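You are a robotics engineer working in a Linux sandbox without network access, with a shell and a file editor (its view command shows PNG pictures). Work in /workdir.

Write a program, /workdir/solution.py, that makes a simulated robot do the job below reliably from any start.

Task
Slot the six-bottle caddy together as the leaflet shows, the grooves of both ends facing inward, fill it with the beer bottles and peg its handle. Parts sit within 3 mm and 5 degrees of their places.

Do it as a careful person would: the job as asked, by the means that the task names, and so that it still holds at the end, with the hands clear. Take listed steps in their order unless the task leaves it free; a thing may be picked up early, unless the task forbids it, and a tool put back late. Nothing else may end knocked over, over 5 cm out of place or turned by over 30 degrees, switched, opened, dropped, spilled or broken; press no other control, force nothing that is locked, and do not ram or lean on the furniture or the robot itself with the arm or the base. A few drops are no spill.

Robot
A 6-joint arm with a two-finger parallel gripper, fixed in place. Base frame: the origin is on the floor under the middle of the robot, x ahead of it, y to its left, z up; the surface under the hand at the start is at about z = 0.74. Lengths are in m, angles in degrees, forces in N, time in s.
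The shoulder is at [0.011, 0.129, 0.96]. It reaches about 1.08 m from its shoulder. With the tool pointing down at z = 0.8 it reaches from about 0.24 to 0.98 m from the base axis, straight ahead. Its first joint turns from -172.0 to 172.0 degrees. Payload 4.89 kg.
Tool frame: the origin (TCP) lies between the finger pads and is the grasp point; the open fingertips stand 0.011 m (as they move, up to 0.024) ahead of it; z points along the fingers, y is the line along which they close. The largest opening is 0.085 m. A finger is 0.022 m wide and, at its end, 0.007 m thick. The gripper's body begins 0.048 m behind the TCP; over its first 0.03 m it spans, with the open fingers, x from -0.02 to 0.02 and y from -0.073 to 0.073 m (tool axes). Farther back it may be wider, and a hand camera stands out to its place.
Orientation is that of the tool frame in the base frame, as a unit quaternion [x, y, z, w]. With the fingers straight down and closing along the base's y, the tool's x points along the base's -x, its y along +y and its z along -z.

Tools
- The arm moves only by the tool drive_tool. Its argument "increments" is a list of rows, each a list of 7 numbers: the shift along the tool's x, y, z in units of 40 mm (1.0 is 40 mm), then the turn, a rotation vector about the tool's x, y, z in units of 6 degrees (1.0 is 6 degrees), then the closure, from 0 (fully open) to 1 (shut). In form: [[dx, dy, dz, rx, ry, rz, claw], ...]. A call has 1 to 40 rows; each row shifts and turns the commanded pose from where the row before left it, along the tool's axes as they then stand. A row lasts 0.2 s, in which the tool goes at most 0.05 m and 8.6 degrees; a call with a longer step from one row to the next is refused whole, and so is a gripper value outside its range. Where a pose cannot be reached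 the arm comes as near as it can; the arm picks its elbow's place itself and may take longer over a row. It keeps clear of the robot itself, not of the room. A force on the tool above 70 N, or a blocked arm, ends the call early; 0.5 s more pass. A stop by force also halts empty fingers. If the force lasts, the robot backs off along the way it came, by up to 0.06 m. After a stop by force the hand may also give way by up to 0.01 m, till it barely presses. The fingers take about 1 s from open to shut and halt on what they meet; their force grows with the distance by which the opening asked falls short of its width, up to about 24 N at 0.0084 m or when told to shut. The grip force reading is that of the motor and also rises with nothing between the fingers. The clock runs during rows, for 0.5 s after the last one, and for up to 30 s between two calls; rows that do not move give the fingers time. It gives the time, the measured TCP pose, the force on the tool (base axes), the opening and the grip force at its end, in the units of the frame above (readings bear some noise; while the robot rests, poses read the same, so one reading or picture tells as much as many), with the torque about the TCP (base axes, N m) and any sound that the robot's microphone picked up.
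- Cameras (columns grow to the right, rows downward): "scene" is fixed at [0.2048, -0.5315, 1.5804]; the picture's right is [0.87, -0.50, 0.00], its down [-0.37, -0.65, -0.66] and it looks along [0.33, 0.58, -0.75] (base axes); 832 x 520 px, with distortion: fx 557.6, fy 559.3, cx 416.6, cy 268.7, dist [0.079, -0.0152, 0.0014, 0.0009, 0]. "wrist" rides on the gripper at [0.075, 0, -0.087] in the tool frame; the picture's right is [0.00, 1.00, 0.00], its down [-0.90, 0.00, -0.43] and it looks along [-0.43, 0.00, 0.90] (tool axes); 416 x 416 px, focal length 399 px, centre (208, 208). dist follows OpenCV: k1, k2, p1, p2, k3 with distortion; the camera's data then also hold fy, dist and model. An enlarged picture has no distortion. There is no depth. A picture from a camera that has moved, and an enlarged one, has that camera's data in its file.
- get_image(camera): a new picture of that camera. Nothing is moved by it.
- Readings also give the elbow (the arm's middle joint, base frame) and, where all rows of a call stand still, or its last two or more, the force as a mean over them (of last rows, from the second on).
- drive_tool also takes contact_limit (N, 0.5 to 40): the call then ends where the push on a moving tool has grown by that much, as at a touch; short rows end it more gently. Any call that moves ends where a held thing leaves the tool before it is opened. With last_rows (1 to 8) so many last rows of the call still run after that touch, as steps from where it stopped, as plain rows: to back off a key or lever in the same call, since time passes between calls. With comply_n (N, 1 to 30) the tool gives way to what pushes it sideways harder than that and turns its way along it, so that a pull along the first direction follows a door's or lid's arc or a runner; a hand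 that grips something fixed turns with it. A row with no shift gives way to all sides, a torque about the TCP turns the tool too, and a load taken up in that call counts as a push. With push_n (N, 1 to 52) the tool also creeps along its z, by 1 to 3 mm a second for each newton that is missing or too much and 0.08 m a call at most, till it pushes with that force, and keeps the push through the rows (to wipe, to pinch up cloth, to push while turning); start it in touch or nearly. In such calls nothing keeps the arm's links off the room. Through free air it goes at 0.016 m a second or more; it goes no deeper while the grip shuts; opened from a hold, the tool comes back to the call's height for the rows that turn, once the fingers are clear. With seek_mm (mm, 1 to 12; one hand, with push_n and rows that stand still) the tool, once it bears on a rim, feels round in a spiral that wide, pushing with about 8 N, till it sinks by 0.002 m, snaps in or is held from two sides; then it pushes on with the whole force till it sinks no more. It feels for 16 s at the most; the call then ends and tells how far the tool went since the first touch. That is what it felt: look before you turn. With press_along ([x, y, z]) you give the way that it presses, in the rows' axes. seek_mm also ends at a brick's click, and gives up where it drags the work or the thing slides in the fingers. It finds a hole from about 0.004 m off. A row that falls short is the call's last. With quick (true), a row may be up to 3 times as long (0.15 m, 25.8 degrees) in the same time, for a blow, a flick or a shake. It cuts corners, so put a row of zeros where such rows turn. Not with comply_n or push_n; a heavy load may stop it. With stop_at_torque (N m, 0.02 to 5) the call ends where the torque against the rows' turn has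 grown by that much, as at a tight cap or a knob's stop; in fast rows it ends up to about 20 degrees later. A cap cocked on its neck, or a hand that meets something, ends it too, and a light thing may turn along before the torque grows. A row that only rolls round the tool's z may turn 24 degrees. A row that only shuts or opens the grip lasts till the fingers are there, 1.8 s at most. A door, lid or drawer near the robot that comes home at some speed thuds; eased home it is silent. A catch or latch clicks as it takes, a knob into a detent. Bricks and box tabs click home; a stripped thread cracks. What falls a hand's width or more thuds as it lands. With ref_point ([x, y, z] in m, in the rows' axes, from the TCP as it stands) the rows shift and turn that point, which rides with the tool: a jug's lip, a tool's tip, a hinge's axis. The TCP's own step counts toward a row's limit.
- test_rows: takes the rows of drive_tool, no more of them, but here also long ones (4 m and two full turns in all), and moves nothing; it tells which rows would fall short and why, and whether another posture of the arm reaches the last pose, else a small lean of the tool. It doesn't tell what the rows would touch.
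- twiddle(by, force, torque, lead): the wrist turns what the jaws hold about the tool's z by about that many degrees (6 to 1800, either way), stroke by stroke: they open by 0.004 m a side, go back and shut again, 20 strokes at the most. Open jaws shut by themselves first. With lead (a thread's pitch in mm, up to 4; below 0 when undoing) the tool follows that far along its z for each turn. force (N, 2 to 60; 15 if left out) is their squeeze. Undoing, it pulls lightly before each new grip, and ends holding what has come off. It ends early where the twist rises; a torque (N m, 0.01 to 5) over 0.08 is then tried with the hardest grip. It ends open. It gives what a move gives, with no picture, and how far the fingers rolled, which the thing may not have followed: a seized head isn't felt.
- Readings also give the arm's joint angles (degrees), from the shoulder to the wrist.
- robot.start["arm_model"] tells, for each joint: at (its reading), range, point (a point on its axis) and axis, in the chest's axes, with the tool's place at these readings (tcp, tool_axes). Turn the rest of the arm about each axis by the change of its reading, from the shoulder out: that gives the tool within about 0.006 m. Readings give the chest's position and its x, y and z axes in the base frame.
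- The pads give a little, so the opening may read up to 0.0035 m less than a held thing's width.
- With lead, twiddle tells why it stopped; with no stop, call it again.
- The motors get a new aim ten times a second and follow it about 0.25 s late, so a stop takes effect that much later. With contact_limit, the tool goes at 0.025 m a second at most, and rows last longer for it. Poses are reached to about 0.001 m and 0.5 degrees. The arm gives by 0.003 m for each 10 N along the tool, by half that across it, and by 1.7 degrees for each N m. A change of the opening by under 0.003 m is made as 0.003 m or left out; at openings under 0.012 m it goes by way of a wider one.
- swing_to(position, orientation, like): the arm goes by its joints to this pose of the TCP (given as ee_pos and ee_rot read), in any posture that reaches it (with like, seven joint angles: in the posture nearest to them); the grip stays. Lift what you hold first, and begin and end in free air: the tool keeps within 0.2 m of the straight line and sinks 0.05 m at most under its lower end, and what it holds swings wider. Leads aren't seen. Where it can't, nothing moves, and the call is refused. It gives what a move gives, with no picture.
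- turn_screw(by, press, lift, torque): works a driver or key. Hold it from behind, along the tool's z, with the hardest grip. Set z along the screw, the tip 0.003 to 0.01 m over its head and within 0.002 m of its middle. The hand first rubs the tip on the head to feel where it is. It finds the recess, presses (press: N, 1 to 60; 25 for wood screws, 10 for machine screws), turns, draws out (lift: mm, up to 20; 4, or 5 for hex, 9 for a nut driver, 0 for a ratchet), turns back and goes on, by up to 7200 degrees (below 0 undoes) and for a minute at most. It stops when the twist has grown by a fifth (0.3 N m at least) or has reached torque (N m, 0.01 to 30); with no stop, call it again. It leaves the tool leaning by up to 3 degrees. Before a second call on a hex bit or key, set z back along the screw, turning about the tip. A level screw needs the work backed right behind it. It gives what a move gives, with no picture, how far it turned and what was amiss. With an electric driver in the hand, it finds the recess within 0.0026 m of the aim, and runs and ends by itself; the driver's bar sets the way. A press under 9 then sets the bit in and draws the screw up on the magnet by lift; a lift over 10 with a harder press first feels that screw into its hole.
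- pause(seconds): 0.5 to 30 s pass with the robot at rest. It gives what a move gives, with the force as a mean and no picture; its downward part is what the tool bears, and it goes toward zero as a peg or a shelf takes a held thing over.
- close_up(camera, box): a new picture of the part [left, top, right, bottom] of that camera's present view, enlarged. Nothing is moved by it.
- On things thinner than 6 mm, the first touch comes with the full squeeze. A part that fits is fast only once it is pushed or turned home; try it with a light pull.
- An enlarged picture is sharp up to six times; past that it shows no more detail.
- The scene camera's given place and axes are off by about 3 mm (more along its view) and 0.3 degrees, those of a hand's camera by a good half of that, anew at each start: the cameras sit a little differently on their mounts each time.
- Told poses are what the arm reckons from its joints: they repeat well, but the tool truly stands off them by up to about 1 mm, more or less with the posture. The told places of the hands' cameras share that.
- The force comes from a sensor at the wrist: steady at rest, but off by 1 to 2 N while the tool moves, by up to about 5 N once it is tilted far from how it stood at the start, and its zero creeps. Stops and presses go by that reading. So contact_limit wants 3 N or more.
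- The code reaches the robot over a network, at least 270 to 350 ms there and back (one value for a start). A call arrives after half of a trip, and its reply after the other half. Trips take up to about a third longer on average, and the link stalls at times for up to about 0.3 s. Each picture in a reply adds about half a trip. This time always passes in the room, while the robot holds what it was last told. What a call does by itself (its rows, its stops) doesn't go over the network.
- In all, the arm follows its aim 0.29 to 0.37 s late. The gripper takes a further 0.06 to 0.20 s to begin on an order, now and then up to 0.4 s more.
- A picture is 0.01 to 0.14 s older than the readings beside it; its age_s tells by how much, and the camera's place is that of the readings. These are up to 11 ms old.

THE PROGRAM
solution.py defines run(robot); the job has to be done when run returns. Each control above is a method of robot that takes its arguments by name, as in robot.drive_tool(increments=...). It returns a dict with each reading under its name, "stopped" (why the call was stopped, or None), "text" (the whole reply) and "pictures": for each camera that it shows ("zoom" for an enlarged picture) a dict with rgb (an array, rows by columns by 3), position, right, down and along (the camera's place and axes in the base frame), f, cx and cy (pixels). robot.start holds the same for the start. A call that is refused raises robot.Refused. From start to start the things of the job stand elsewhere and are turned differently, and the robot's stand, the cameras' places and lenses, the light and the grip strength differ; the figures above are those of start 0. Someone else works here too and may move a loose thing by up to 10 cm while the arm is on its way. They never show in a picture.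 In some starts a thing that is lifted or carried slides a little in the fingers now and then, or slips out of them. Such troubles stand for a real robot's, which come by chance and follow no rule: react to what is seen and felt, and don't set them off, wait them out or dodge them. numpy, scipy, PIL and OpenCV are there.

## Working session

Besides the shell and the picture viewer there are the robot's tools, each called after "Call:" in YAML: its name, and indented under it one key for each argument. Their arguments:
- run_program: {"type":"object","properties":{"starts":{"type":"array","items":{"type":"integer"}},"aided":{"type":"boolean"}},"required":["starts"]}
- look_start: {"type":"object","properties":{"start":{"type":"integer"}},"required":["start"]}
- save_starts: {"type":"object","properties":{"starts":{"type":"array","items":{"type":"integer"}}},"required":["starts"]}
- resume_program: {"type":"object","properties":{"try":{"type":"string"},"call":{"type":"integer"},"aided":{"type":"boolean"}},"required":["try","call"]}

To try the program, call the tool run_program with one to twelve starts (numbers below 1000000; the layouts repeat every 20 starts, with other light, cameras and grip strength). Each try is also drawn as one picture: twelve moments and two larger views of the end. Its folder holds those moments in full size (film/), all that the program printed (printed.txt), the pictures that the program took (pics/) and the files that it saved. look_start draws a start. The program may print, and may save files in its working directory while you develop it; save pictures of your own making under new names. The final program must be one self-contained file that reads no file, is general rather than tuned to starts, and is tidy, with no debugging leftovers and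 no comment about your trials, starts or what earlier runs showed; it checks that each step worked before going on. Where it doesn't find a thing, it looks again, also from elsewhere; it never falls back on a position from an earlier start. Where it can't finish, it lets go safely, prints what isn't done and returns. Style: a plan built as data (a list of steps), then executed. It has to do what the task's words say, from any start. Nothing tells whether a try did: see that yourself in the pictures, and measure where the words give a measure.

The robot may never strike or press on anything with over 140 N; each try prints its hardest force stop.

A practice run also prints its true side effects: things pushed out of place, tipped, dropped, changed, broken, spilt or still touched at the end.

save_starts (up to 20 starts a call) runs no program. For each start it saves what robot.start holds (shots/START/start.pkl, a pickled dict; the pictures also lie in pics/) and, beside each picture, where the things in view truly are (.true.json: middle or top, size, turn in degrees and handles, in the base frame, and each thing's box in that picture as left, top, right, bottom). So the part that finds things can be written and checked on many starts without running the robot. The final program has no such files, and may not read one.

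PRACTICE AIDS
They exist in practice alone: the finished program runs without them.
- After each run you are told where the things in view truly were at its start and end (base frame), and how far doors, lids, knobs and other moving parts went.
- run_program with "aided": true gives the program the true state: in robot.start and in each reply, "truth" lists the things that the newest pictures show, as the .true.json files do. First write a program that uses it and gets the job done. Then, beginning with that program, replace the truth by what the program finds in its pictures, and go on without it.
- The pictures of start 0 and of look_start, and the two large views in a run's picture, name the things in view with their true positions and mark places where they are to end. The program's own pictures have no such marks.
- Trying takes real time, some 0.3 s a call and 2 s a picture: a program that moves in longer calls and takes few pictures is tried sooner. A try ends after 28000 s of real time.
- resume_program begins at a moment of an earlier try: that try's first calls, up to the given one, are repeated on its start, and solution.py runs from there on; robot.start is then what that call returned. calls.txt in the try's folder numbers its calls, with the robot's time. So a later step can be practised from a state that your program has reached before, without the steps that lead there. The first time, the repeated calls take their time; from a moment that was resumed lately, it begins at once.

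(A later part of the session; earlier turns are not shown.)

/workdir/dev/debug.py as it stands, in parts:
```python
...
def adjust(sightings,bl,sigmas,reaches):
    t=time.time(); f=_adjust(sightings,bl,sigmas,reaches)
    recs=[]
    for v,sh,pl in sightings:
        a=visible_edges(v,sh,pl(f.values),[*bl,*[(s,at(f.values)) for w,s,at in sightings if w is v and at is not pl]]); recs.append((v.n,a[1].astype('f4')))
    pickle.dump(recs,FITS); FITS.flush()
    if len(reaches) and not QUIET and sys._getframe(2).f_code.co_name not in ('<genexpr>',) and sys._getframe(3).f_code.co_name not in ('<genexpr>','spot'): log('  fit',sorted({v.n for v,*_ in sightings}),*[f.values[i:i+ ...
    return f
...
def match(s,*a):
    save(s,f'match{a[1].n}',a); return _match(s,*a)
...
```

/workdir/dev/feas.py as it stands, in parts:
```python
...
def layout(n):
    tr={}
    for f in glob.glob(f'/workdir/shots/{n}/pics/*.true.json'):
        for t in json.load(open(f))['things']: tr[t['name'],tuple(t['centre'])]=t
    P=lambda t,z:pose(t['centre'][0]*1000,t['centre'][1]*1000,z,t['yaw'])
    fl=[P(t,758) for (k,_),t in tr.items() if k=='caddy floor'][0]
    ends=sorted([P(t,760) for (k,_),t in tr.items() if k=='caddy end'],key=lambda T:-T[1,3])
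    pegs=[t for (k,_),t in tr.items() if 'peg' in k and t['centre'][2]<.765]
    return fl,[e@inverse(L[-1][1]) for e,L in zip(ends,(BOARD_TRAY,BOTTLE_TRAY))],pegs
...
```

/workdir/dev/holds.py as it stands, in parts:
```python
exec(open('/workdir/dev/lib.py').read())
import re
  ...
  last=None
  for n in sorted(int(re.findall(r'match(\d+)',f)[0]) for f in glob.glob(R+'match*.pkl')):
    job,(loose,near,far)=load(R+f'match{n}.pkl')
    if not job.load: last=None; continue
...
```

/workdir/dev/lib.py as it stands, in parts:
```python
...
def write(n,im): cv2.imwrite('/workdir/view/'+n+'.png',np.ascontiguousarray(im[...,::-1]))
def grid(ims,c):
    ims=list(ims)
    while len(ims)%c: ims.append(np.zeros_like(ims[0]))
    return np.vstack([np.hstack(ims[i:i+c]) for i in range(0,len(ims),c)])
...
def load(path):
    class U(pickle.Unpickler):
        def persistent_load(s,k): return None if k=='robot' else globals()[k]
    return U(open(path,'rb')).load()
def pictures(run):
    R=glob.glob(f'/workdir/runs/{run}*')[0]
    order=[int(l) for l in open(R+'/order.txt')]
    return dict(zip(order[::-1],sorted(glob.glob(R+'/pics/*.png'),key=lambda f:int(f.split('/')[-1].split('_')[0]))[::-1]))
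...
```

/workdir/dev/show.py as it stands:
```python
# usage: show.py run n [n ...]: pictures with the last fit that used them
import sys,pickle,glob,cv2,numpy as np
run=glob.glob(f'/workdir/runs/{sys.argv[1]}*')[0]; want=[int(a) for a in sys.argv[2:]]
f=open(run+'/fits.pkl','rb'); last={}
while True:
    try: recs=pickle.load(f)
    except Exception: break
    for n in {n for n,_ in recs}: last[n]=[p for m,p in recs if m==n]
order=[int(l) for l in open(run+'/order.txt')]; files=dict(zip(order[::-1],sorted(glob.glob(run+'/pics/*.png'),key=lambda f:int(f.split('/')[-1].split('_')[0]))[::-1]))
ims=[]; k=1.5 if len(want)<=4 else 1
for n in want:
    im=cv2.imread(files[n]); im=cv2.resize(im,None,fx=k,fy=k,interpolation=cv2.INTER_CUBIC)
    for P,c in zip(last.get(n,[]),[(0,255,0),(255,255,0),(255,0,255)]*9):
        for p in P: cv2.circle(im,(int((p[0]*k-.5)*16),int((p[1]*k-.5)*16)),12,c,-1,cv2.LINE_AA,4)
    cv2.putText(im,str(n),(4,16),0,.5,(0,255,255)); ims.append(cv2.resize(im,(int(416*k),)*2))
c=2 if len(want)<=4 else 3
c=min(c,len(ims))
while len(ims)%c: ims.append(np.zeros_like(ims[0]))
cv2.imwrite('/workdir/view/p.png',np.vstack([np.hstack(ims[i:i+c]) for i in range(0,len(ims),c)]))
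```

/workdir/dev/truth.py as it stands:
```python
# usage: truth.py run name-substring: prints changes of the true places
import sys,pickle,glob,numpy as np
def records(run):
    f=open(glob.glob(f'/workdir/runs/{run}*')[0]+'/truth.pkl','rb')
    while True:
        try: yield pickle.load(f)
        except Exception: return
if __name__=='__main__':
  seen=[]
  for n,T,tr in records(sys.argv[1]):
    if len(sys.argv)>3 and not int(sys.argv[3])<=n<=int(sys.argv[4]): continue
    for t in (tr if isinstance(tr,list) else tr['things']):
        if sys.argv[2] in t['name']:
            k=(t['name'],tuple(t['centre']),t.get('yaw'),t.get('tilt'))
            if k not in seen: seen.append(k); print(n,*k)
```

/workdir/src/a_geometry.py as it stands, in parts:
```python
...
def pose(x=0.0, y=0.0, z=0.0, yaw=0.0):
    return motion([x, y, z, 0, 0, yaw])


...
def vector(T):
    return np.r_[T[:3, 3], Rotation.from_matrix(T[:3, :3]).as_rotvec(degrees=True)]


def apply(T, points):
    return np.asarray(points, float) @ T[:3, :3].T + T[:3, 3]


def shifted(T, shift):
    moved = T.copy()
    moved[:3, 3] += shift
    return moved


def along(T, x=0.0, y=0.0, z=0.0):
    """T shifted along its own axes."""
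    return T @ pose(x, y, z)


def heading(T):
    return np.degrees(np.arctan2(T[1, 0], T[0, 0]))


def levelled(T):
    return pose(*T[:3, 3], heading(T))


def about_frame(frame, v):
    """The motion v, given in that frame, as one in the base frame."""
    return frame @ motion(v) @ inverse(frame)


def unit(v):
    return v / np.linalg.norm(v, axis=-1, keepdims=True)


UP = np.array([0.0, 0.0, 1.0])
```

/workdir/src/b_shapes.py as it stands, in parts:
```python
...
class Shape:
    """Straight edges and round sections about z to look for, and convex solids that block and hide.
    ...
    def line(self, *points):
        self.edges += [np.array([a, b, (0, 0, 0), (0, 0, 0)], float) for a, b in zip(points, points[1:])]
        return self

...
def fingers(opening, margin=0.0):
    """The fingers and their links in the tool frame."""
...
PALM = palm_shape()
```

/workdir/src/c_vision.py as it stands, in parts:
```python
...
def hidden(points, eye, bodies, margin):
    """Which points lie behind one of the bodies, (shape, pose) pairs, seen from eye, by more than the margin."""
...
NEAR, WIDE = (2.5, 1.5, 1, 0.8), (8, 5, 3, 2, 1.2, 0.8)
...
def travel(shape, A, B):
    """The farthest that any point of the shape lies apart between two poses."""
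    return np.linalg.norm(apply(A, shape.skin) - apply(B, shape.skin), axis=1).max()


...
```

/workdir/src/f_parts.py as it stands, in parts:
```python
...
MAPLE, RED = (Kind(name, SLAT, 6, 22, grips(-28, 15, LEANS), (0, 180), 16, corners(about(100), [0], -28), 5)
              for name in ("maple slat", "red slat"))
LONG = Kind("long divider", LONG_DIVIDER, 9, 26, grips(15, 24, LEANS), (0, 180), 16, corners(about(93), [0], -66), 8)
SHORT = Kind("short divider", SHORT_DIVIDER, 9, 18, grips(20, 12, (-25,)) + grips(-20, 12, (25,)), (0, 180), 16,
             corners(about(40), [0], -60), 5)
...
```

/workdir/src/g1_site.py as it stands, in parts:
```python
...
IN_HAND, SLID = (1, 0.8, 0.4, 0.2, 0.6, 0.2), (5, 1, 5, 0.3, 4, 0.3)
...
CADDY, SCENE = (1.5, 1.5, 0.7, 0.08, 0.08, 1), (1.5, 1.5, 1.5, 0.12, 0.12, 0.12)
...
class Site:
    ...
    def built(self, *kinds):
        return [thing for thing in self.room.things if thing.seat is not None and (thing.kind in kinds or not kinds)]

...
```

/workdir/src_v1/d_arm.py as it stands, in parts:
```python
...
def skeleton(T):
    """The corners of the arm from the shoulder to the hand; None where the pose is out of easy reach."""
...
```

View /workdir/view/p.png

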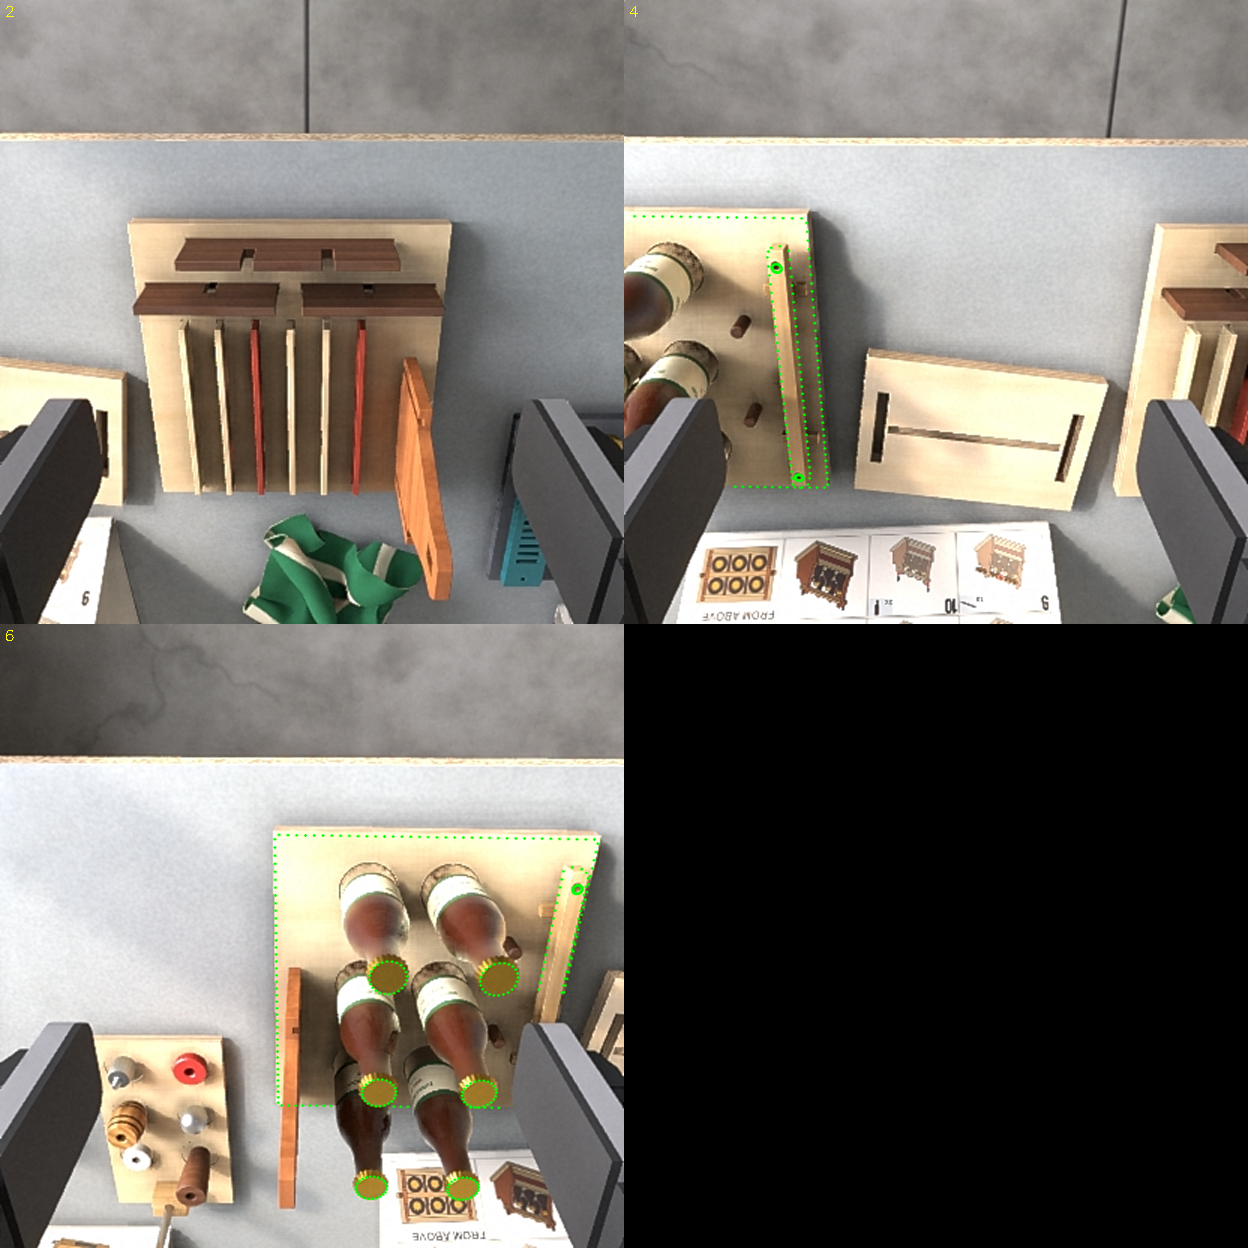

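```bash
cd /workdir; tail -9 runs/025_start28/log.txt | cut -c1-260; python3 dev/truth.py 025_start28 handle | tail -5; ls runs/025_start28/pics | tail -4; python3 - <<'E'
import cv2,glob,numpy as np
f=sorted(glob.glob('/workdir/runs/025_start28/pics/*.png'),key=lambda f:int(f.split('/')[-1].split('_')[0]))[-2:]
a,b=[cv2.imread(x) for x in f]; a=cv2.resize(a,(520,520)); cv2.imwrite('/workdir/view/p.png',np.hstack([a,b]))
E
echo; grep -A40 "STEP 2 " runs/025_start26/log.txt | cut -c1-210 | head -42
```

```text
   d491 t1127 r1 [634.9  79.9 970.8] F [-0.4  0.2 -1.3] M [0.03 0.04 0.  ] w25.5    
   d492 t1132 r21 [653.1 -98.7 841. ] F [-1.   0.  -0.3] M [ 0.05  0.03 -0.01] w25.5    
  fit [493] [-2.54 -0.23 -0.03  0.    0.   -0.06] sup [0.97] [236] 0.1s
   d494 t1136 r9 [659.5 -99.8 797.3] F [-0.8  0.  -0.5] M [ 0.03  0.04 -0.  ] w25.5 {'contact_limit': 6}   
  fit [495] [-0.    0.25 -0.12  0.    0.    0.05] sup [0.97] [156] 0.0s
   d496 t1139 r1 [659.4 -99.7 797. ] F [-0.9  0.  -0.7] M [ 0.04  0.03 -0.01] w14.8    
   d497 t1141 r6 [659.1 -99.5 816.5] F [-0.6  0.  -1.4] M [ 0.05  0.07 -0.01] w14.8    
   d498 t1143 r24 [658.8 -99.8 870.5] F [-1.   0.3 -0.7] M [ 0.03  0.07 -0.03] w0.0  stopped in row 5: the held thing left the tool; the commande {'stopped in row 5': 'the held thing left the tool; the commanded pose is now the measured one'} 
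TROUBLE 498 Missing('the handle slipped out of the fingers')
2 handle peg (0.637, -0.141, 0.766) 90.0 0
2 handle peg (0.737, -0.142, 0.766) 90.0 0
551_wrist.json
551_wrist.png
552_scene.json
552_scene.png

STEP 2 end call 42 real 594
  choose [ 634.64 -284.92  761.18] grip [1] roll -39
   d43 t124 r28 [ 634.2 -284.8  989.3] F [-0.3 -0.4 -0.1] M [0.   0.01 0.02] w33.5    
  fit [44] [-1.24  1.11 -0.09  0.    0.   -0.9 ] sup [0.83] [119] 0.1s
   d45 t128 r9 [ 632.8 -285.6  944.8] F [0.9 0.  0. ] M [0.   0.01 0.03] w33.5 {'contact_limit': 6}   
  fit [46] [-0.05 -0.01 -0.03  0.    0.    0.08] sup [0.84] [128] 0.0s
   d47 t130 r1 [ 632.7 -285.6  944.5] F [0.5 0.  0.1] M [0.03 0.03 0.04] w12.1    
   d48 t133 r7 [ 632.8 -285.5  970. ] F [ 0.2 -0.1 -2.7] M [0.01 0.   0.01] w12.1    
   d49 t140 r28 [ 609.4   28.3 1173.4] F [ 0.4  0.1 -1.7] M [0.   0.01 0.02] w12.1    
  fit [50, 51] [ 0.37  0.21 -0.1   0.02  0.01  0.09] [ 0.17 -0.02 -0.22  0.02  0.32 -0.  ] sup [0.87 0.96 0.87 0.79] [220 315  81 203] 0.2s
  fit [50, 51] [ 0.39  0.15 -0.13  0.03  0.01  0.1 ] [-0.14  0.17  4.1  -0.01  0.22  0.08] sup [0.87 0.96 0.96 0.85] [223 314  84 202] 0.2s
   d52 t146 r16 [607.3  28.4 963.8] F [ 0.6  0.2 -1.9] M [-0.    0.02  0.02] w12.1    
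  advance 20.0 -> 21.5
  fit [53, 54] [-0.8  -0.4  -0.08 -0.01 -0.01 -0.01] [-0.63 -0.44 -0.12 -0.03  0.68  0.01] sup [0.98 0.97 0.91 0.68] [150 438  85 298] 0.2s
  fit [53, 54] [-0.82 -0.41 -0.06 -0.   -0.01 -0.02] [-1.33 -0.38  1.12 -0.03  1.22 -0.05] sup [0.98 0.97 0.96 0.66] [150 436  84 278] 0.3s
   d55 t150 r4 [606.4  28.6 962.1] F [ 0.6 -0.3 -2.1] M [0.01 0.02 0.01] w12.1    
   d57 t153 r4 [607.9  30.5 962.3] F [ 0.2 -0.4 -1.7] M [0.01 0.   0.02] w12.1    
   d58 t155 r4 [607.6  29.7 962.4] F [ 0.5  0.2 -1.9] M [0. 0. 0.] w12.1    
  align 58 [-0.16  0.01 -0.06 -0.2   0.01  0.26]
   d59 t156 r2 [607.3  29.6 954. ] F [-0.1  0.3 -1.6] M [0.08 0.22 0.03] w12.1    
  feel [1] level 15.0 left 11.7 miss [-0.7  -0.44 11.72 -0.77 -0.44 11.69] felt [0. 0. 0. 0. 0. 0.]
   d60 t158 r3 [607.9  29.5 962.3] F [ 0.4 -0.3 -2.7] M [0.   0.02 0.01] w12.1    
  fit [61, 62] [ 0.05 -0.65 -0.14 -0.   -0.01  0.2 ] [ 0.59 -0.35  0.15 -0.04  0.02  0.02] sup [0.98 0.97 0.93 0.64] [146 441  87 280] 0.2s
  fit [61, 62] [ 0.06 -0.55  0.02 -0.01 -0.01  0.21] [-0.77 -0.48  0.27 -0.11  0.91  0.08] sup [0.97 0.97 0.94 0.62] [146 440  87 297] 0.3s
   d63 t162 r4 [610.1  29.1 962.6] F [-0.2  0.1 -2.3] M [-0.01 -0.01  0.  ] w12.1    
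   d65 t165 r4 [609.8  27.9 962.6] F [ 0.3  0.4 -2.2] M [0.01 0.03 0.02] w12.1    
  align 65 [-0.17  0.22 -0.03  0.05  0.22  0.16]
   d66 t166 r2 [609.8  28.  954.3] F [-0.2 -0.2 -2. ] M [-0.01  0.01  0.02] w12.1    
   d67 t168 r2 [609.6  27.9 949.2] F [ 0.1  0.  -1.7] M [-0.    0.01  0.02] w12.1    
  feel [] level 15.0 left 6.7 miss [-0.34  0.45  6.56 -0.17  0.45  6.77] felt [ 0.34 -0.29  0.    0.    0.   -0.05]
   d68 t170 r8 [609.3  28.1 946.3] F [0.  0.3 0.3] M [ 0.02 -0.01  0.02] w12.1 {'contact_limit': 10} stopped in row 5: the force on the tool changed by as much a {'stopped in row 5': "the force on the tool chan
TROUBLE 68 Trouble('the end caught on its way')
   d71 t174 r7 [609.6  28.  975.8] F [-0.1  0.3 -2.9] M [ 0.01 -0.   -0.02] w12.1 {'contact_limit': 10}   
   d72 t178 r13 [ 609.4   28.9 1173.3] F [ 0.3  0.1 -2.1] M [0.   0.01 0.01] w12.1    
  fit [73, 74] [ 0.47  0.58  0.18  0.01  0.01 -0.09] [ 0.73 -0.22 -0.03  0.08  0.1  -0.03] sup [0.94 0.95 0.9  0.66] [251 314  84 216] 0.6s
  fit [73, 74] [-0.13  0.62  0.27  0.    0.03 -0.05] [ 0.75 -0.1   3.61  0.15  0.21 -0.08] sup [0.96 0.95 0.91 0.76] [251 316  81 218] 0.6s
   d75 t185 r16 [609.5  28.  968.3] F [1.1 0.7 8.6] M [ 0.05 -0.01  0.03] w12.1    
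   d76 t186 r2 [609.6  28.  968.3] F [0.2 0.6 0.2] M [-0.01 -0.04  0.01] w12.1 {'contact_limit': 4.0} stopped in row 2: the force on the tool changed by as much a {'stopped in row 2': "the force on the tool cha
TROUBLE 76 Trouble('the end caught on its way')
   d79 t190 r6 [608.6  27.9 997.8] F [ 0.3  0.4 -2.6] M [-0.    0.02  0.  ] w12.1 {'contact_limit': 10}   
   d80 t194 r12 [ 608.8   28.1 1172.5] F [ 0.7  0.3 -1.6] M [0.01 0.01 0.02] w12.1    
```

View /workdir/view/p.png

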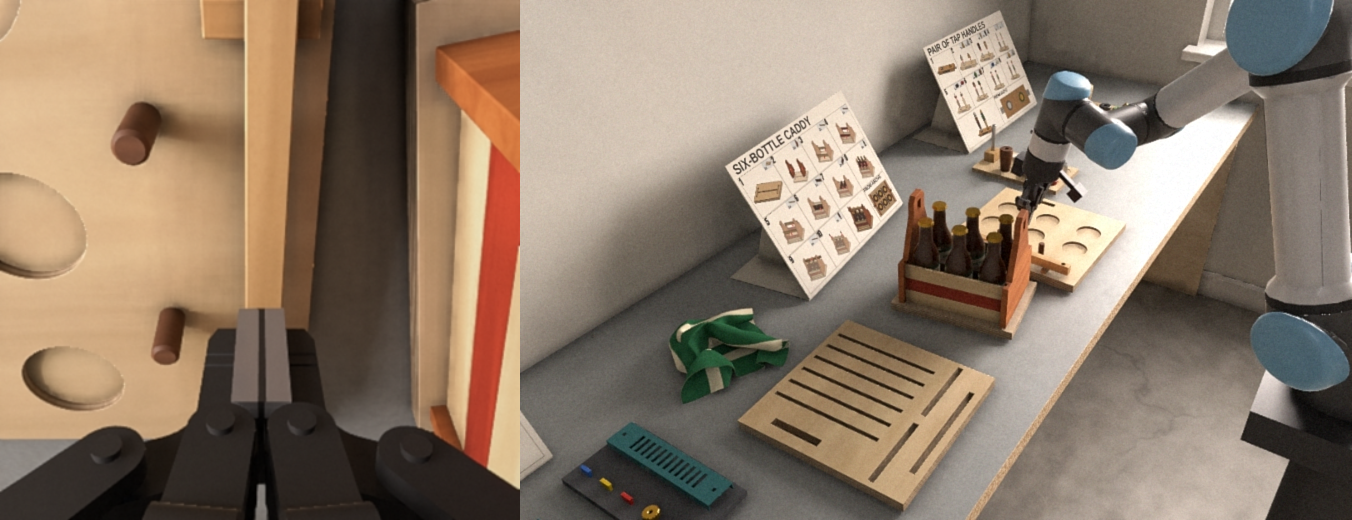

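```bash
cd /workdir; cat > dev/slides.py <<'E'
exec(open('/workdir/dev/lib.py').read())
import re
sys.path.insert(0,'/workdir/dev')
from truth import records
NAMES={'end':'caddy end','bottle':'small beer bottle','peg':'handle peg'}
def middle(shape): return (shape.skin.min(0)+shape.skin.max(0))/2
MID={'end':[0,0,94],'maple slat':[0,0,-14],'red slat':[0,0,-14],'long divider':[0,0,-33],'short divider':[0,0,-30],'bottle':[0,0,-83],'handle':[0,0,-9.8],'peg':[0,0,-21.7]}
def samples(run):
    R=glob.glob(f'/workdir/runs/{run}*')[0]+'/'
    tr={n:t for n,_,t in records(run)}
    for n in sorted(int(re.findall(r'match(\d+)',f)[0]) for f in glob.glob(R+'match*.pkl')):
        job,(loose,near,far)=load(R+f'match{n}.pkl')
        if not job.load: continue
        part=job.load[0]; nm=NAMES.get(part.kind.name,part.kind.name)
        T=job.arm.pose@job.gripped; c=apply(T,MID[part.kind.name])
        ts=[t for k in (n,n-1) for t in tr.get(k,[]) if t['name']==nm and np.linalg.norm(np.array(t['centre'])*1000-c)<40]
        if ts:
            t=min(ts,key=lambda t:np.linalg.norm(np.array(t['centre'])*1000-c))
            yield n,job,(loose,near,far),levelled(T)[:3,:3].T@(np.array(t['centre'])*1000-c),t['tilt']
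if __name__=='__main__':
  for run in sys.argv[1:]:
    last=None; line=''
    for n,job,a,e,tilt in samples(run):
        key=(job.load[0].kind.name,len(job.built()))
        if key!=last or np.abs(e-e0).max()>2.5: line+=f" |{n} {key[0][:5]} {e.round().astype(int)}"+(f't{tilt}' if tilt else ''); e0=e
        last=key
    print(run[-2:],line.replace('  ',' ').replace('[ ','['))
E
python3 dev/slides.py 025_start{22,23,24,25,26,27,28,29,30}
```

```text
22  |33 end [1 1 -1] |54 end [-1 -1 -1] |75 maple [1 0 -1] |100 maple [0 0 -1] |122 red s [3 1 -1] |148 red s [3 1 -1] |207 maple [2 0 -1] |240 maple [3 0 -1] |283 long [2 0 -1] |336 short [1 -1 -2] |361 short [0 0 -1] |460 bottl [0 -1 -1] |509 bottl [1 -1 -2]
23  |33 end [1 1 -1] |52 end [0 -1 -1] |75 maple [0 -2 -1] |99 maple [0 -1 -1] |121 red s [1 -1 -1] |149 red s [2 -2 -1] |176 maple [0 -1 -1] |207 maple [1 -2 -2] |234 long [1 -2 -2]
24  |32 end [0 2 0] |52 end [0 8 -1] |55 end [0 -2 1]t1 |132 maple [2 0 0] |171 maple [2 1 -1] |193 red s [3 1 0] |322 red s [2 0 -1] |359 maple [3 0 0] |419 maple [2 0 0] |493 long [7 1 0] |519 long [0 0 1] |601 short [2 0 0]t1 |630 short [2 0 0] |750 bottl [0 -1 0]t1 |799 bottl [0 0 -2]
25  |33 end [-1 0 0]t1 |54 end [1 2 0] |114 maple [12  1 -10] |117 maple [13 1 1] |137 maple [13 1 4]t3 |158 maple [13 0 23]t27
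26  |33 end [0 -1 -1] |50 end [1 1 -5] |73 end [0  1 -12]
27  |35 end [-1 0 -1] |58 end [1 0 -1]t1 |83 maple [3 0 -1]t1 |103 maple [2 1 -1] |130 red s [3 1 -1] |168 red s [3 0 -1] |193 maple [2 1 -2] |216 maple [2 1 -1] |242 long [2 1 -1]
28  |34 end [-1 -1 0]t1 |55 end [1 0 -2] |87 maple [1 1 -4]t4 |118 maple [1 1 -1] |141 red s [2 1 -1] |170 red s [2 1 -1] |195 maple [1 1 -1] |222 maple [0 1 0] |250 long [1 1 0] |292 short [2 -1 -1]t1 |321 short [-1 0 -1] |424 bottl [1 1 -2] |474 bottl [0 0 -2]
29  |34 end [0 1 0] |56 end [0 -1 -1] |82 maple [1 -1 0] |105 maple [2 0 -1] |131 red s [1 -1 1] |158 red s [1 0 -1] |188 maple [0 -1 0] |213 maple [1 -1 -1] |245 long [0 -1 -1] |307 short [1 0 -1] |337 short [1 0 0] |443 bottl [0 -1 -2] |493 bottl [-1 0 -2]
30  |31 end [0 3 -2] |55 end [0 0 -2]t1 |77 maple [1 -1 -2] |109 maple [0 -1 -2] |135 red s [1 -1 -3] |163 red s [1 -1 -2] |188 maple [0 -1 -6]t3 |191 maple [0 -1 -3] |209 maple [6 -1 -6]t4 |212 maple [5 0 -3] |392 maple [6 -1 0]t3 |464 maple [5 -1 -3]t4 |489 maple [-1 -1 -3] |522 long [3 0 -7]t1 |530 long [0 0 -2]
```

```bash
cd /workdir; cat > dev/slidetest.py <<'E'
import sys; runs=sys.argv[1:]; sys.argv=sys.argv[:1]
exec(open('/workdir/dev/slides.py').read().split("if __name__")[0])
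rows=[]
for run in runs:
    last=None; cnt=0
    for n,job,(loose,near,far),e,tilt in samples(run):
        key=(job.load[0].kind.name,len(job.built()))
        cnt=cnt+1 if key==last else 0; last=key
        if cnt>2: continue
        part=job.load[0]; things=[t for t,_ in loose]
        caddy,others=job.caddy(*things)
        floor=pose(*job.floor.pose[:2,3],job.floor_z,heading(job.floor.pose))
        pl=lambda v:about_frame(floor,v[6:12])@floor
        f=adjust([(near,caddy,pl),(far,caddy,lambda v:about_frame(floor,v[:6])@pl(v))],others+[(part.shape,part.pose)],np.r_[SCENE,CADDY],(3,*NEAR))
        far.camera=inverse(about_frame(floor,f.values[:6]))@far.camera
        bl=others+[(caddy,pl(f.values))]
        pivot=along(job.arm.pose,z=14); T0=job.arm.pose@job.gripped
        def fit(start,sig,reaches):
            place=lambda v:about_frame(pivot,v)@start
            f=adjust([(v,part.shape,place) for v in (near,far)],bl,sig,reaches); f.pose=place(f.values); return f
        t=time.time()
        base=fit(T0,IN_HAND,NEAR)
        alts=[fit(about_frame(pivot,[0,0,0,0,p,0])@shifted(T0,-UP*d),(3,.8,3,.2,2,.2),(4,2.5,1.5,1,.8)) for d,p in product((3,8),(-3.5,0,3.5))]
        alts=[a for a in alts if travel(part.shape,a.pose,base.pose)>2.5]
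        sc=lambda f:f.agreed.sum()-0.3*(f.shown-f.agreed).sum()
        if alts:
            a=max(alts,key=sc); ch=vector(inverse(pivot)@a.pose@inverse(T0)@pivot)
            g=sc(a)-sc(base)
            rows.append((run[-2:],n,key[0],e,tilt,g,a.agreed-base.agreed,ch))
            if g>4 or e[2]<-3.5: print(run[-2:],n,key[0][:6],'true',e.round(),tilt,'gain %.0f'%g,(a.agreed-base.agreed).round(),base.shown.round(),ch[[0,2,4]].round(1),'%.1fs'%(time.time()-t),flush=True)
        elif e[2]<-3.5: print(run[-2:],n,key[0][:6],'true',e.round(),tilt,'no alt')
E
(python3 dev/slidetest.py 025_start{22,24,26,28} > /tmp/s1.txt &  python3 dev/slidetest.py 025_start{23,25,27,29,30} > /tmp/s2.txt; wait); cat /tmp/s1.txt /tmp/s2.txt
```

```text
22 75 maple  true [ 1.  0. -1.] 0 gain 5 [16. -7.] [79. 72.] [-0.3  7.2  3.2] 0.4s
22 103 maple  true [-1.  0. -1.] 0 gain 4 [11. -5.] [79. 47.] [-1.2  2.2  3.4] 0.3s
24 52 end true [ 0.  8. -1.] 0 gain 139 [25. 86.] [ 78. 141.] [5.3 2.6 1.7] 0.4s
24 132 maple  true [ 2. -0. -0.] 0 gain 69 [ 1. 53.] [ 78. 112.] [1.3 2.8 2.1] 0.4s
24 171 maple  true [ 2.  1. -1.] 0 gain 135 [  0. 106.] [ 79. 129.] [-1.8  2.   0.3] 0.4s
24 322 red sl true [ 2.  0. -1.] 0 gain 167 [  3. 128.] [ 75. 130.] [-1.9  1.8  0.3] 0.4s
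24 359 maple  true [ 3.  0. -0.] 0 gain 106 [-9. 90.] [ 78. 111.] [-1.6  1.2  0.4] 0.3s
24 362 maple  true [ 3.  1. -1.] 0 gain 7 [-3. 10.] [78. 82.] [-1.6  5.5  0.2] 0.3s
24 419 maple  true [2. 0. 0.] 0 gain 121 [ -8. 102.] [ 79. 128.] [-1.6  2.3  0.3] 0.4s
24 447 maple  true [3. 0. 2.] 0 gain 31 [13.  9.] [ 84. 121.] [-1.8 -0.9 -0.5] 0.4s
24 601 short  true [ 2. -0.  0.] 1 gain 34 [-17.  43.] [82. 92.] [-5.   5.7 -0.4] 0.3s
24 604 short  true [ 2. -1. -0.] 0 gain 29 [ 2. 22.] [81. 80.] [-4.2  6.7 -0.2] 0.3s
24 630 short  true [ 2.  0. -0.] 0 gain 12 [-1. 13.] [81. 87.] [-2.1  5.8 -2.8] 0.3s
24 750 bottle true [ 0. -1. -0.] 1 gain 38 [28.  6.] [176.  91.] [ 1.9  6.5 -0.5] 0.4s
24 758 bottle true [ 0. -1. -0.] 0 gain 32 [32. -1.] [179. 123.] [ 1.9  6.5 -0.6] 0.3s
24 802 bottle true [ 0.  0. -1.] 0 gain 10 [6. 8.] [158.  96.] [ 1.8  7.3 -0.6] 0.4s
26 50 end true [ 1.  1. -5.] 0 gain 16 [12.  0.] [ 81. 204.] [0.2 4.  0.7] 0.4s
26 53 end true [ 1.  1. -4.] 0 gain 95 [ 1. 72.] [ 85. 298.] [ 0.8  3.3 -0.1] 0.5s
26 61 end true [ 0.  2. -5.] 1 gain 100 [ 0. 72.] [ 84. 298.] [0.7 3.2 0.1] 0.5s
28 87 maple  true [ 1.  1. -4.] 4 gain 25 [ 1. 18.] [ 84. 118.] [-0.8  3.   3.8] 0.4s
28 90 maple  true [ 1.  0. -4.] 4 gain 47 [ 0. 35.] [ 83. 109.] [-0.7  4.   3.8] 0.4s
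28 141 red sl true [ 2.  1. -1.] 0 gain 33 [ 4. 22.] [ 74. 118.] [-0.9  4.5 -3. ] 0.4s
28 198 maple  true [ 0.  1. -1.] 0 gain 6 [0. 4.] [ 81. 109.] [ 0.1  2.2 -0.1] 0.4s
23 75 maple  true [ 0. -2. -1.] 0 gain 24 [21.  4.] [75. 26.] [-0.1  6.8  0.6] 0.4s
23 78 maple  true [ 1. -1. -1.] 0 gain 9 [8. 1.] [77.  4.] [ 0.2  7.  -2.9] 0.4s
23 99 maple  true [ 0. -1. -1.] 0 gain 15 [ 37. -15.] [76. 37.] [-1.2  7.   3. ] 0.4s
23 102 maple  true [ 1. -2. -1.] 0 gain 8 [15. -5.] [77. 20.] [0.4 7.9 0. ] 0.3s
23 124 red sl true [ 1. -2. -1.] 0 gain 13 [14.  0.] [77.  4.] [0.3 8.5 2.7] 0.3s
23 152 red sl true [ 2. -2. -1.] 0 gain 11 [9. 0.] [81. 16.] [0.1 1.8 0.7] 0.3s
23 176 maple  true [ 0. -1. -1.] 0 gain 6 [6. 0.] [75. 25.] [-0.9  4.   2.7] 0.4s
23 179 maple  true [-0. -1. -1.] 0 gain 11 [11.  1.] [75.  2.] [-1.   7.8  2.8] 0.4s
23 210 maple  true [ 1. -1. -2.] 0 gain 5 [15. -7.] [78. 18.] [ 0.   7.9 -0. ] 0.4s
23 234 long d true [ 1. -2. -2.] 0 gain 15 [29. -7.] [125. 108.] [0.3 9.1 6. ] 0.4s
23 241 long d true [ 1. -2. -1.] 0 gain 48 [49.  0.] [113.   0.] [0.  9.6 5. ] 0.4s
23 260 long d true [ 1. -1. -1.] 0 gain 49 [49.  0.] [114.   0.] [0.3 9.3 5.2] 0.4s
25 54 end true [1. 2. 0.] 0 gain 30 [-9. 32.] [ 84. 163.] [ 0.5  3.7 -1.7] 0.4s
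25 57 end true [1. 3. 0.] 0 gain 40 [21. 12.] [ 84. 200.] [ 2.6  2.5 -0.1] 0.5s
25 70 end true [1. 3. 0.] 1 gain 20 [9. 9.] [ 84. 193.] [ 2.6  2.6 -0. ] 0.5s
25 114 maple  true [ 12.   1. -10.] 0 gain 104 [16. 67.] [ 81. 122.] [ 0.8 11.4  0.3] 0.4s
27 35 end true [-1. -0. -1.] 0 gain 38 [-3. 31.] [ 86. 228.] [-1.3  1.8  0.6] 0.5s
27 58 end true [ 1.  0. -1.] 1 gain 34 [-1. 28.] [ 77. 166.] [-3.5  6.  -0. ] 0.4s
27 83 maple  true [ 3.  0. -1.] 1 gain 88 [ 0. 68.] [ 83. 114.] [-1.3  1.5  0.4] 0.3s
27 86 maple  true [ 3.  1. -1.] 0 gain 25 [-1. 22.] [82. 87.] [-1.3  5.4  0.1] 0.4s
27 103 maple  true [ 2.  1. -1.] 0 gain 7 [-1.  8.] [ 81. 136.] [-0.8  2.8  2.2] 0.4s
27 130 red sl true [ 3.  1. -1.] 0 gain 141 [  1. 107.] [ 84. 113.] [-1.5  1.5  0.4] 0.3s
27 133 red sl true [ 3.  0. -1.] 0 gain 36 [-2. 31.] [83. 87.] [-0.9  2.5 -2.5] 0.3s
27 193 maple  true [ 2.  1. -2.] 0 gain 99 [-1. 77.] [ 83. 113.] [-0.2  2.   0.5] 0.4s
27 196 maple  true [ 2.  1. -2.] 1 gain 25 [ 5. 15.] [80. 86.] [-1.2  2.3  3.9] 0.4s
27 242 long d true [ 2.  1. -1.] 0 gain 68 [-8. 63.] [134. 165.] [-1.4  6.8  1. ] 0.4s
27 248 long d true [ 1.  1. -1.] 0 gain 18 [14.  3.] [121.  65.] [ 0.5 -0.1  2.1] 0.4s
29 105 maple  true [ 2.  0. -1.] 0 gain 24 [15.  7.] [78. 41.] [1.6 6.8 4.2] 0.4s
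29 108 maple  true [1. 1. 0.] 0 gain 4 [5. 2.] [77. 27.] [2.2 6.3 4.4] 0.3s
29 245 long d true [ 0. -1. -1.] 0 gain 5 [4. 1.] [120.  85.] [-0.5  0.6 -1.2] 0.4s
29 252 long d true [ 0. -0. -1.] 0 gain 13 [21.  0.] [125.   0.] [-0.2  9.3  5.3] 0.4s
29 262 long d true [ 1. -0. -1.] 0 gain 17 [25.  0.] [125.   0.] [-0.3  9.3  5.3] 0.4s
29 310 short  true [ 1.  0. -1.] 0 gain 13 [3. 9.] [90. 85.] [-1.5  2.6  2.4] 0.3s
29 451 bottle true [-0.  0. -1.] 0 gain 68 [64. -4.] [159.  98.] [ 3.8  3.8 -0.9] 0.5s
29 493 bottle true [-1.  0. -2.] 0 gain 132 [63. 39.] [155.  89.] [ 1.6 -1.3  0.6] 0.4s
29 496 bottle true [-1.  0. -1.] 0 gain 34 [28.  6.] [155.  92.] [ 4.   4.7 -0.8] 0.4s
29 503 bottle true [-2.  1. -2.] 1 gain 60 [54. -2.] [155.  94.] [ 4.5  4.  -0.9] 0.5s
30 31 end true [-0.  3. -2.] 0 gain 142 [  5. 105.] [ 83. 258.] [-1.9  3.2 -0.5] 0.5s
30 188 maple  true [-0. -1. -6.] 3 gain 65 [-5. 58.] [ 79. 102.] [-1.3  1.6  3.4] 0.4s
30 209 maple  true [ 6. -1. -6.] 4 gain 86 [ 8. 60.] [ 82. 110.] [0.3 1.2 4.1] 0.4s
30 226 maple  true [ 5. -0. -3.] 0 gain 5 [10. -4.] [82. 92.] [ 3.7 -0.1  0.1] 0.4s
30 522 long d true [ 3.  0. -7.] 1 gain 158 [ 22. 103.] [127. 141.] [-3.1  3.8 -0.9] 0.4s
30 537 long d true [-1.  1. -2.] 0 gain 8 [11. -3.] [145.  50.] [ 1.1 -1.   1.9] 0.6s
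```

```bash
cd /workdir; python3 dev/show.py 025_start23 75 78 124 234 241 260
```

```text
(no output)
```

View /workdir/view/p.png

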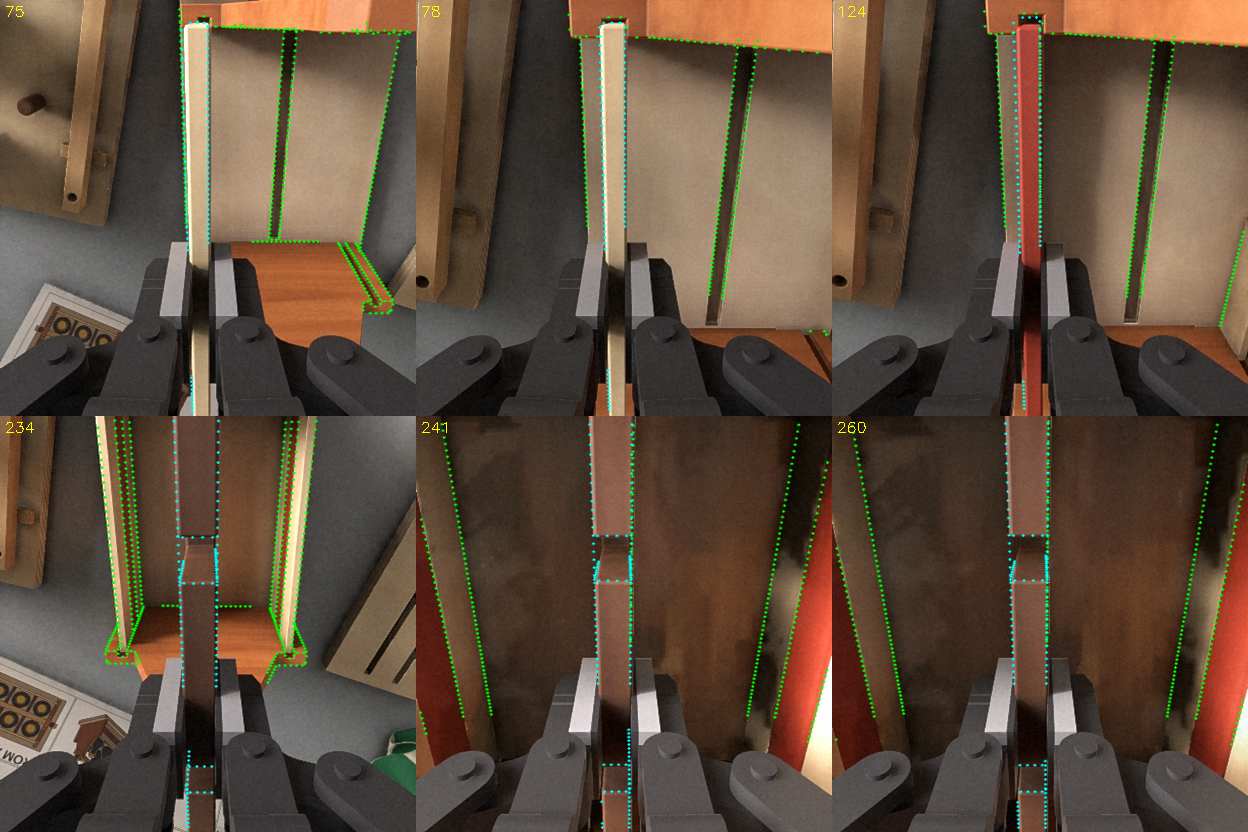

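```bash
cd /workdir; python3 dev/show.py 025_start23 76 79 125 235 242 100
```

```text
(no output)
```

View /workdir/view/p.png

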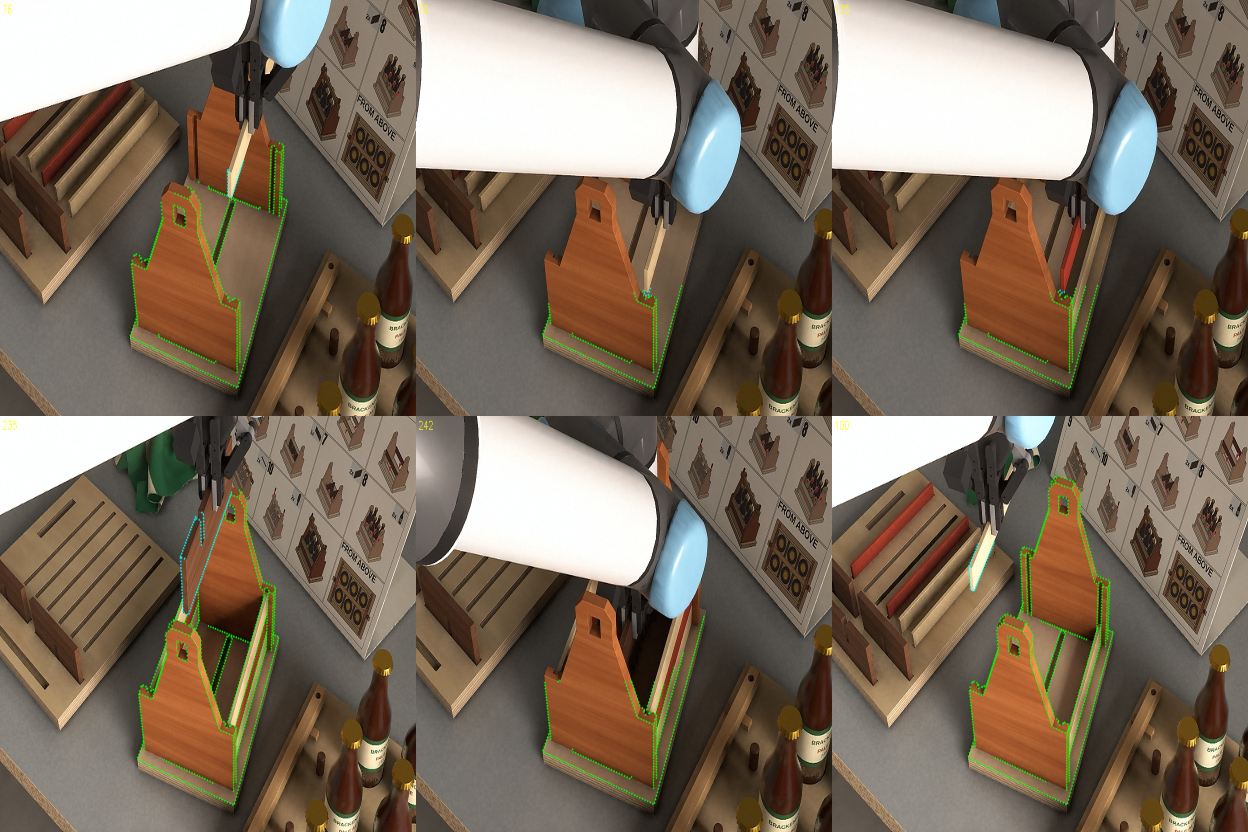

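```bash
cd /workdir; for s in 22 24 29; do echo == $s; awk '/STEP 18/{f=1} f{print} /TROUBLE/{if(f)exit}' runs/025_start$s/log.txt | grep -v "  fit" | tail -7 | cut -c1-170; done; grep -A3 "feel \[\]" runs/019_start0/log.txt | tail -5 | cut -c1-170; python3 - <<'E'
import re
t=open('/workdir/runs/025_start22/calls.txt').read().split('\n'); print(t[-12:][0][:300])
E
```

```text
== 22
  align 540 [-0.24 -0.29  0.16]
   d541 t1250 r2 [694.2 346.  952.9] F [0.1 1.6 0.2] M [ 0.06 -0.    0.05] w14.7    
   d542 t1252 r2 [694.4 339.2 952.9] F [0.4 1.1 1.9] M [-0.28 -0.06  0.08] w14.7    
   d543 t1253 r1 [694.3 335.7 953.1] F [0.5 1.7 0.4] M [-0.04 -0.08  0.14] w14.7    
  feel [] level 238.6 left 225.0 miss [-224.96   -0.03    0.96] felt [0. 0. 0. 0. 0. 0.]
   d544 t1258 r31 [697.  274.1 952.7] F [0.3 1.4 0.3] M [ 0.04 -0.05  0.05] w14.7 {'contact_limit': 4.0} stopped in row 18: the force on the tool changed by as much  {'st
TROUBLE 544 Trouble('the handle caught on its way')
== 24
  align 829 [-0.12  0.06 -0.22]
   d830 t1649 r2 [ 759.1 -128.6  951.4] F [ 1.9 -0.7 -1.7] M [ 0.04 -0.01 -0.1 ] w14.7    
   d831 t1650 r2 [ 759.1 -123.3  951.6] F [ 2.1 -0.6 -1.8] M [ 0.01 -0.01 -0.09] w14.7    
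   d832 t1652 r2 [ 759.1 -117.5  951.3] F [ 1.3 -0.5 -1.7] M [ 0.02  0.04 -0.01] w14.7    
  feel [] level 238.6 left 224.0 miss [-223.97   -0.36    0.16] felt [0. 0. 0. 0. 0. 0.]
   d833 t1657 r31 [754.8 -34.7 951.7] F [ 1.9 -0.7 -0.7] M [ 0.16  0.06 -0.02] w14.7 {'contact_limit': 4.0} stopped in row 23: the force on the tool changed by as much  {
TROUBLE 833 Trouble('the handle caught on its way')
== 29
  align 527 [-0.02 -0.09 -0.08]
   d528 t1241 r2 [729.4 -79.3 953.1] F [ 0.3  0.  -1.3] M [-0.06  0.02  0.  ] w14.8    
   d529 t1243 r2 [729.9 -73.4 952.6] F [ 0.2  0.1 -0.7] M [-0.04  0.06  0.07] w14.8    
   d530 t1244 r2 [729.8 -66.7 952.6] F [ 0.6  0.2 -0.8] M [-0.01  0.07  0.07] w14.8    
  feel [] level 238.6 left 223.2 miss [-223.22    0.27    0.16] felt [0. 0. 0. 0. 0. 0.]
   d531 t1249 r31 [731.8  -6.5 953.3] F [0.5 0.5 0.6] M [0.21 0.05 0.02] w14.8 {'contact_limit': 4.0} stopped in row 18: the force on the tool changed by as much  {'stopp
TROUBLE 531 Trouble('the handle caught on its way')
--
  feel [] level 238.6 left 230.3 miss [-230.35   -0.17   -0.06] felt [0. 0. 0. 0. 0. 0.]
   d494 t1039 r33 [507.2  23.5 953.4] F [-1.1 -1.3  0.7] M [-0.1   0.04 -0.02] w14.7 {'contact_limit': 4.0}   
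  advance 102.3 -> 103.2
   d495 t1040 r1 [507.2  23.5 953.4] F [-1.1 -0.2  0.5] M [-0.07  0.06  0.01] w26.0    
568 1343.3 s get_image
```

```bash
cd /workdir; cat > /tmp/a.py <<'E'
exec(open('/workdir/dev/lib.py').read())
ims=[]
def links(T,R):
    c=skeleton(T); sh=Shape(); ball=unit(np.array([p for p in product((-1,0,1),repeat=3) if any(p)],float))
    for a,b,r in zip(c,c[1:],R):
        sh.solids.append(ConvexHull(np.concatenate([a+r*ball,b+r*ball])).equations)
    return sh
import re
for run,n in (('23',78),('23',241),('28',90),('22',240),('29',451),('27',130)):
    job,(loose,near,far)=load(f'/workdir/runs/025_start{run}/match{n}.pkl')
    H,W=far.rgb.shape[:2]; g=np.stack(np.meshgrid(np.arange(0,W,4),np.arange(0,H,4)),-1).reshape(-1,2)+.5
    P=apply(far.camera,np.c_[(g-far.centre)/far.f,np.ones(len(g))]*1500)
    T=job.arm.pose
    im=far.rgb.copy()
    for bodies,col in (([(links(T,[55,55,45,45,45,42]),np.eye(4))],(0,255,0)),([(fingers(round(job.arm.width),2.0),T),(PALM,T)],(0,0,255))):
        m=hidden(P,far.camera[:3,3],bodies,0.2).reshape(len(range(0,H,4)),-1).astype(np.uint8)
        cs,_=cv2.findContours(m,cv2.RETR_LIST,cv2.CHAIN_APPROX_NONE); cv2.drawContours(im,[c*4 for c in cs],-1,col,2)
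    ims.append(cv2.resize(im,(400,400)))
write('p',grid(ims,3))
E
python3 /tmp/a.py
```

```text
(no output)
```

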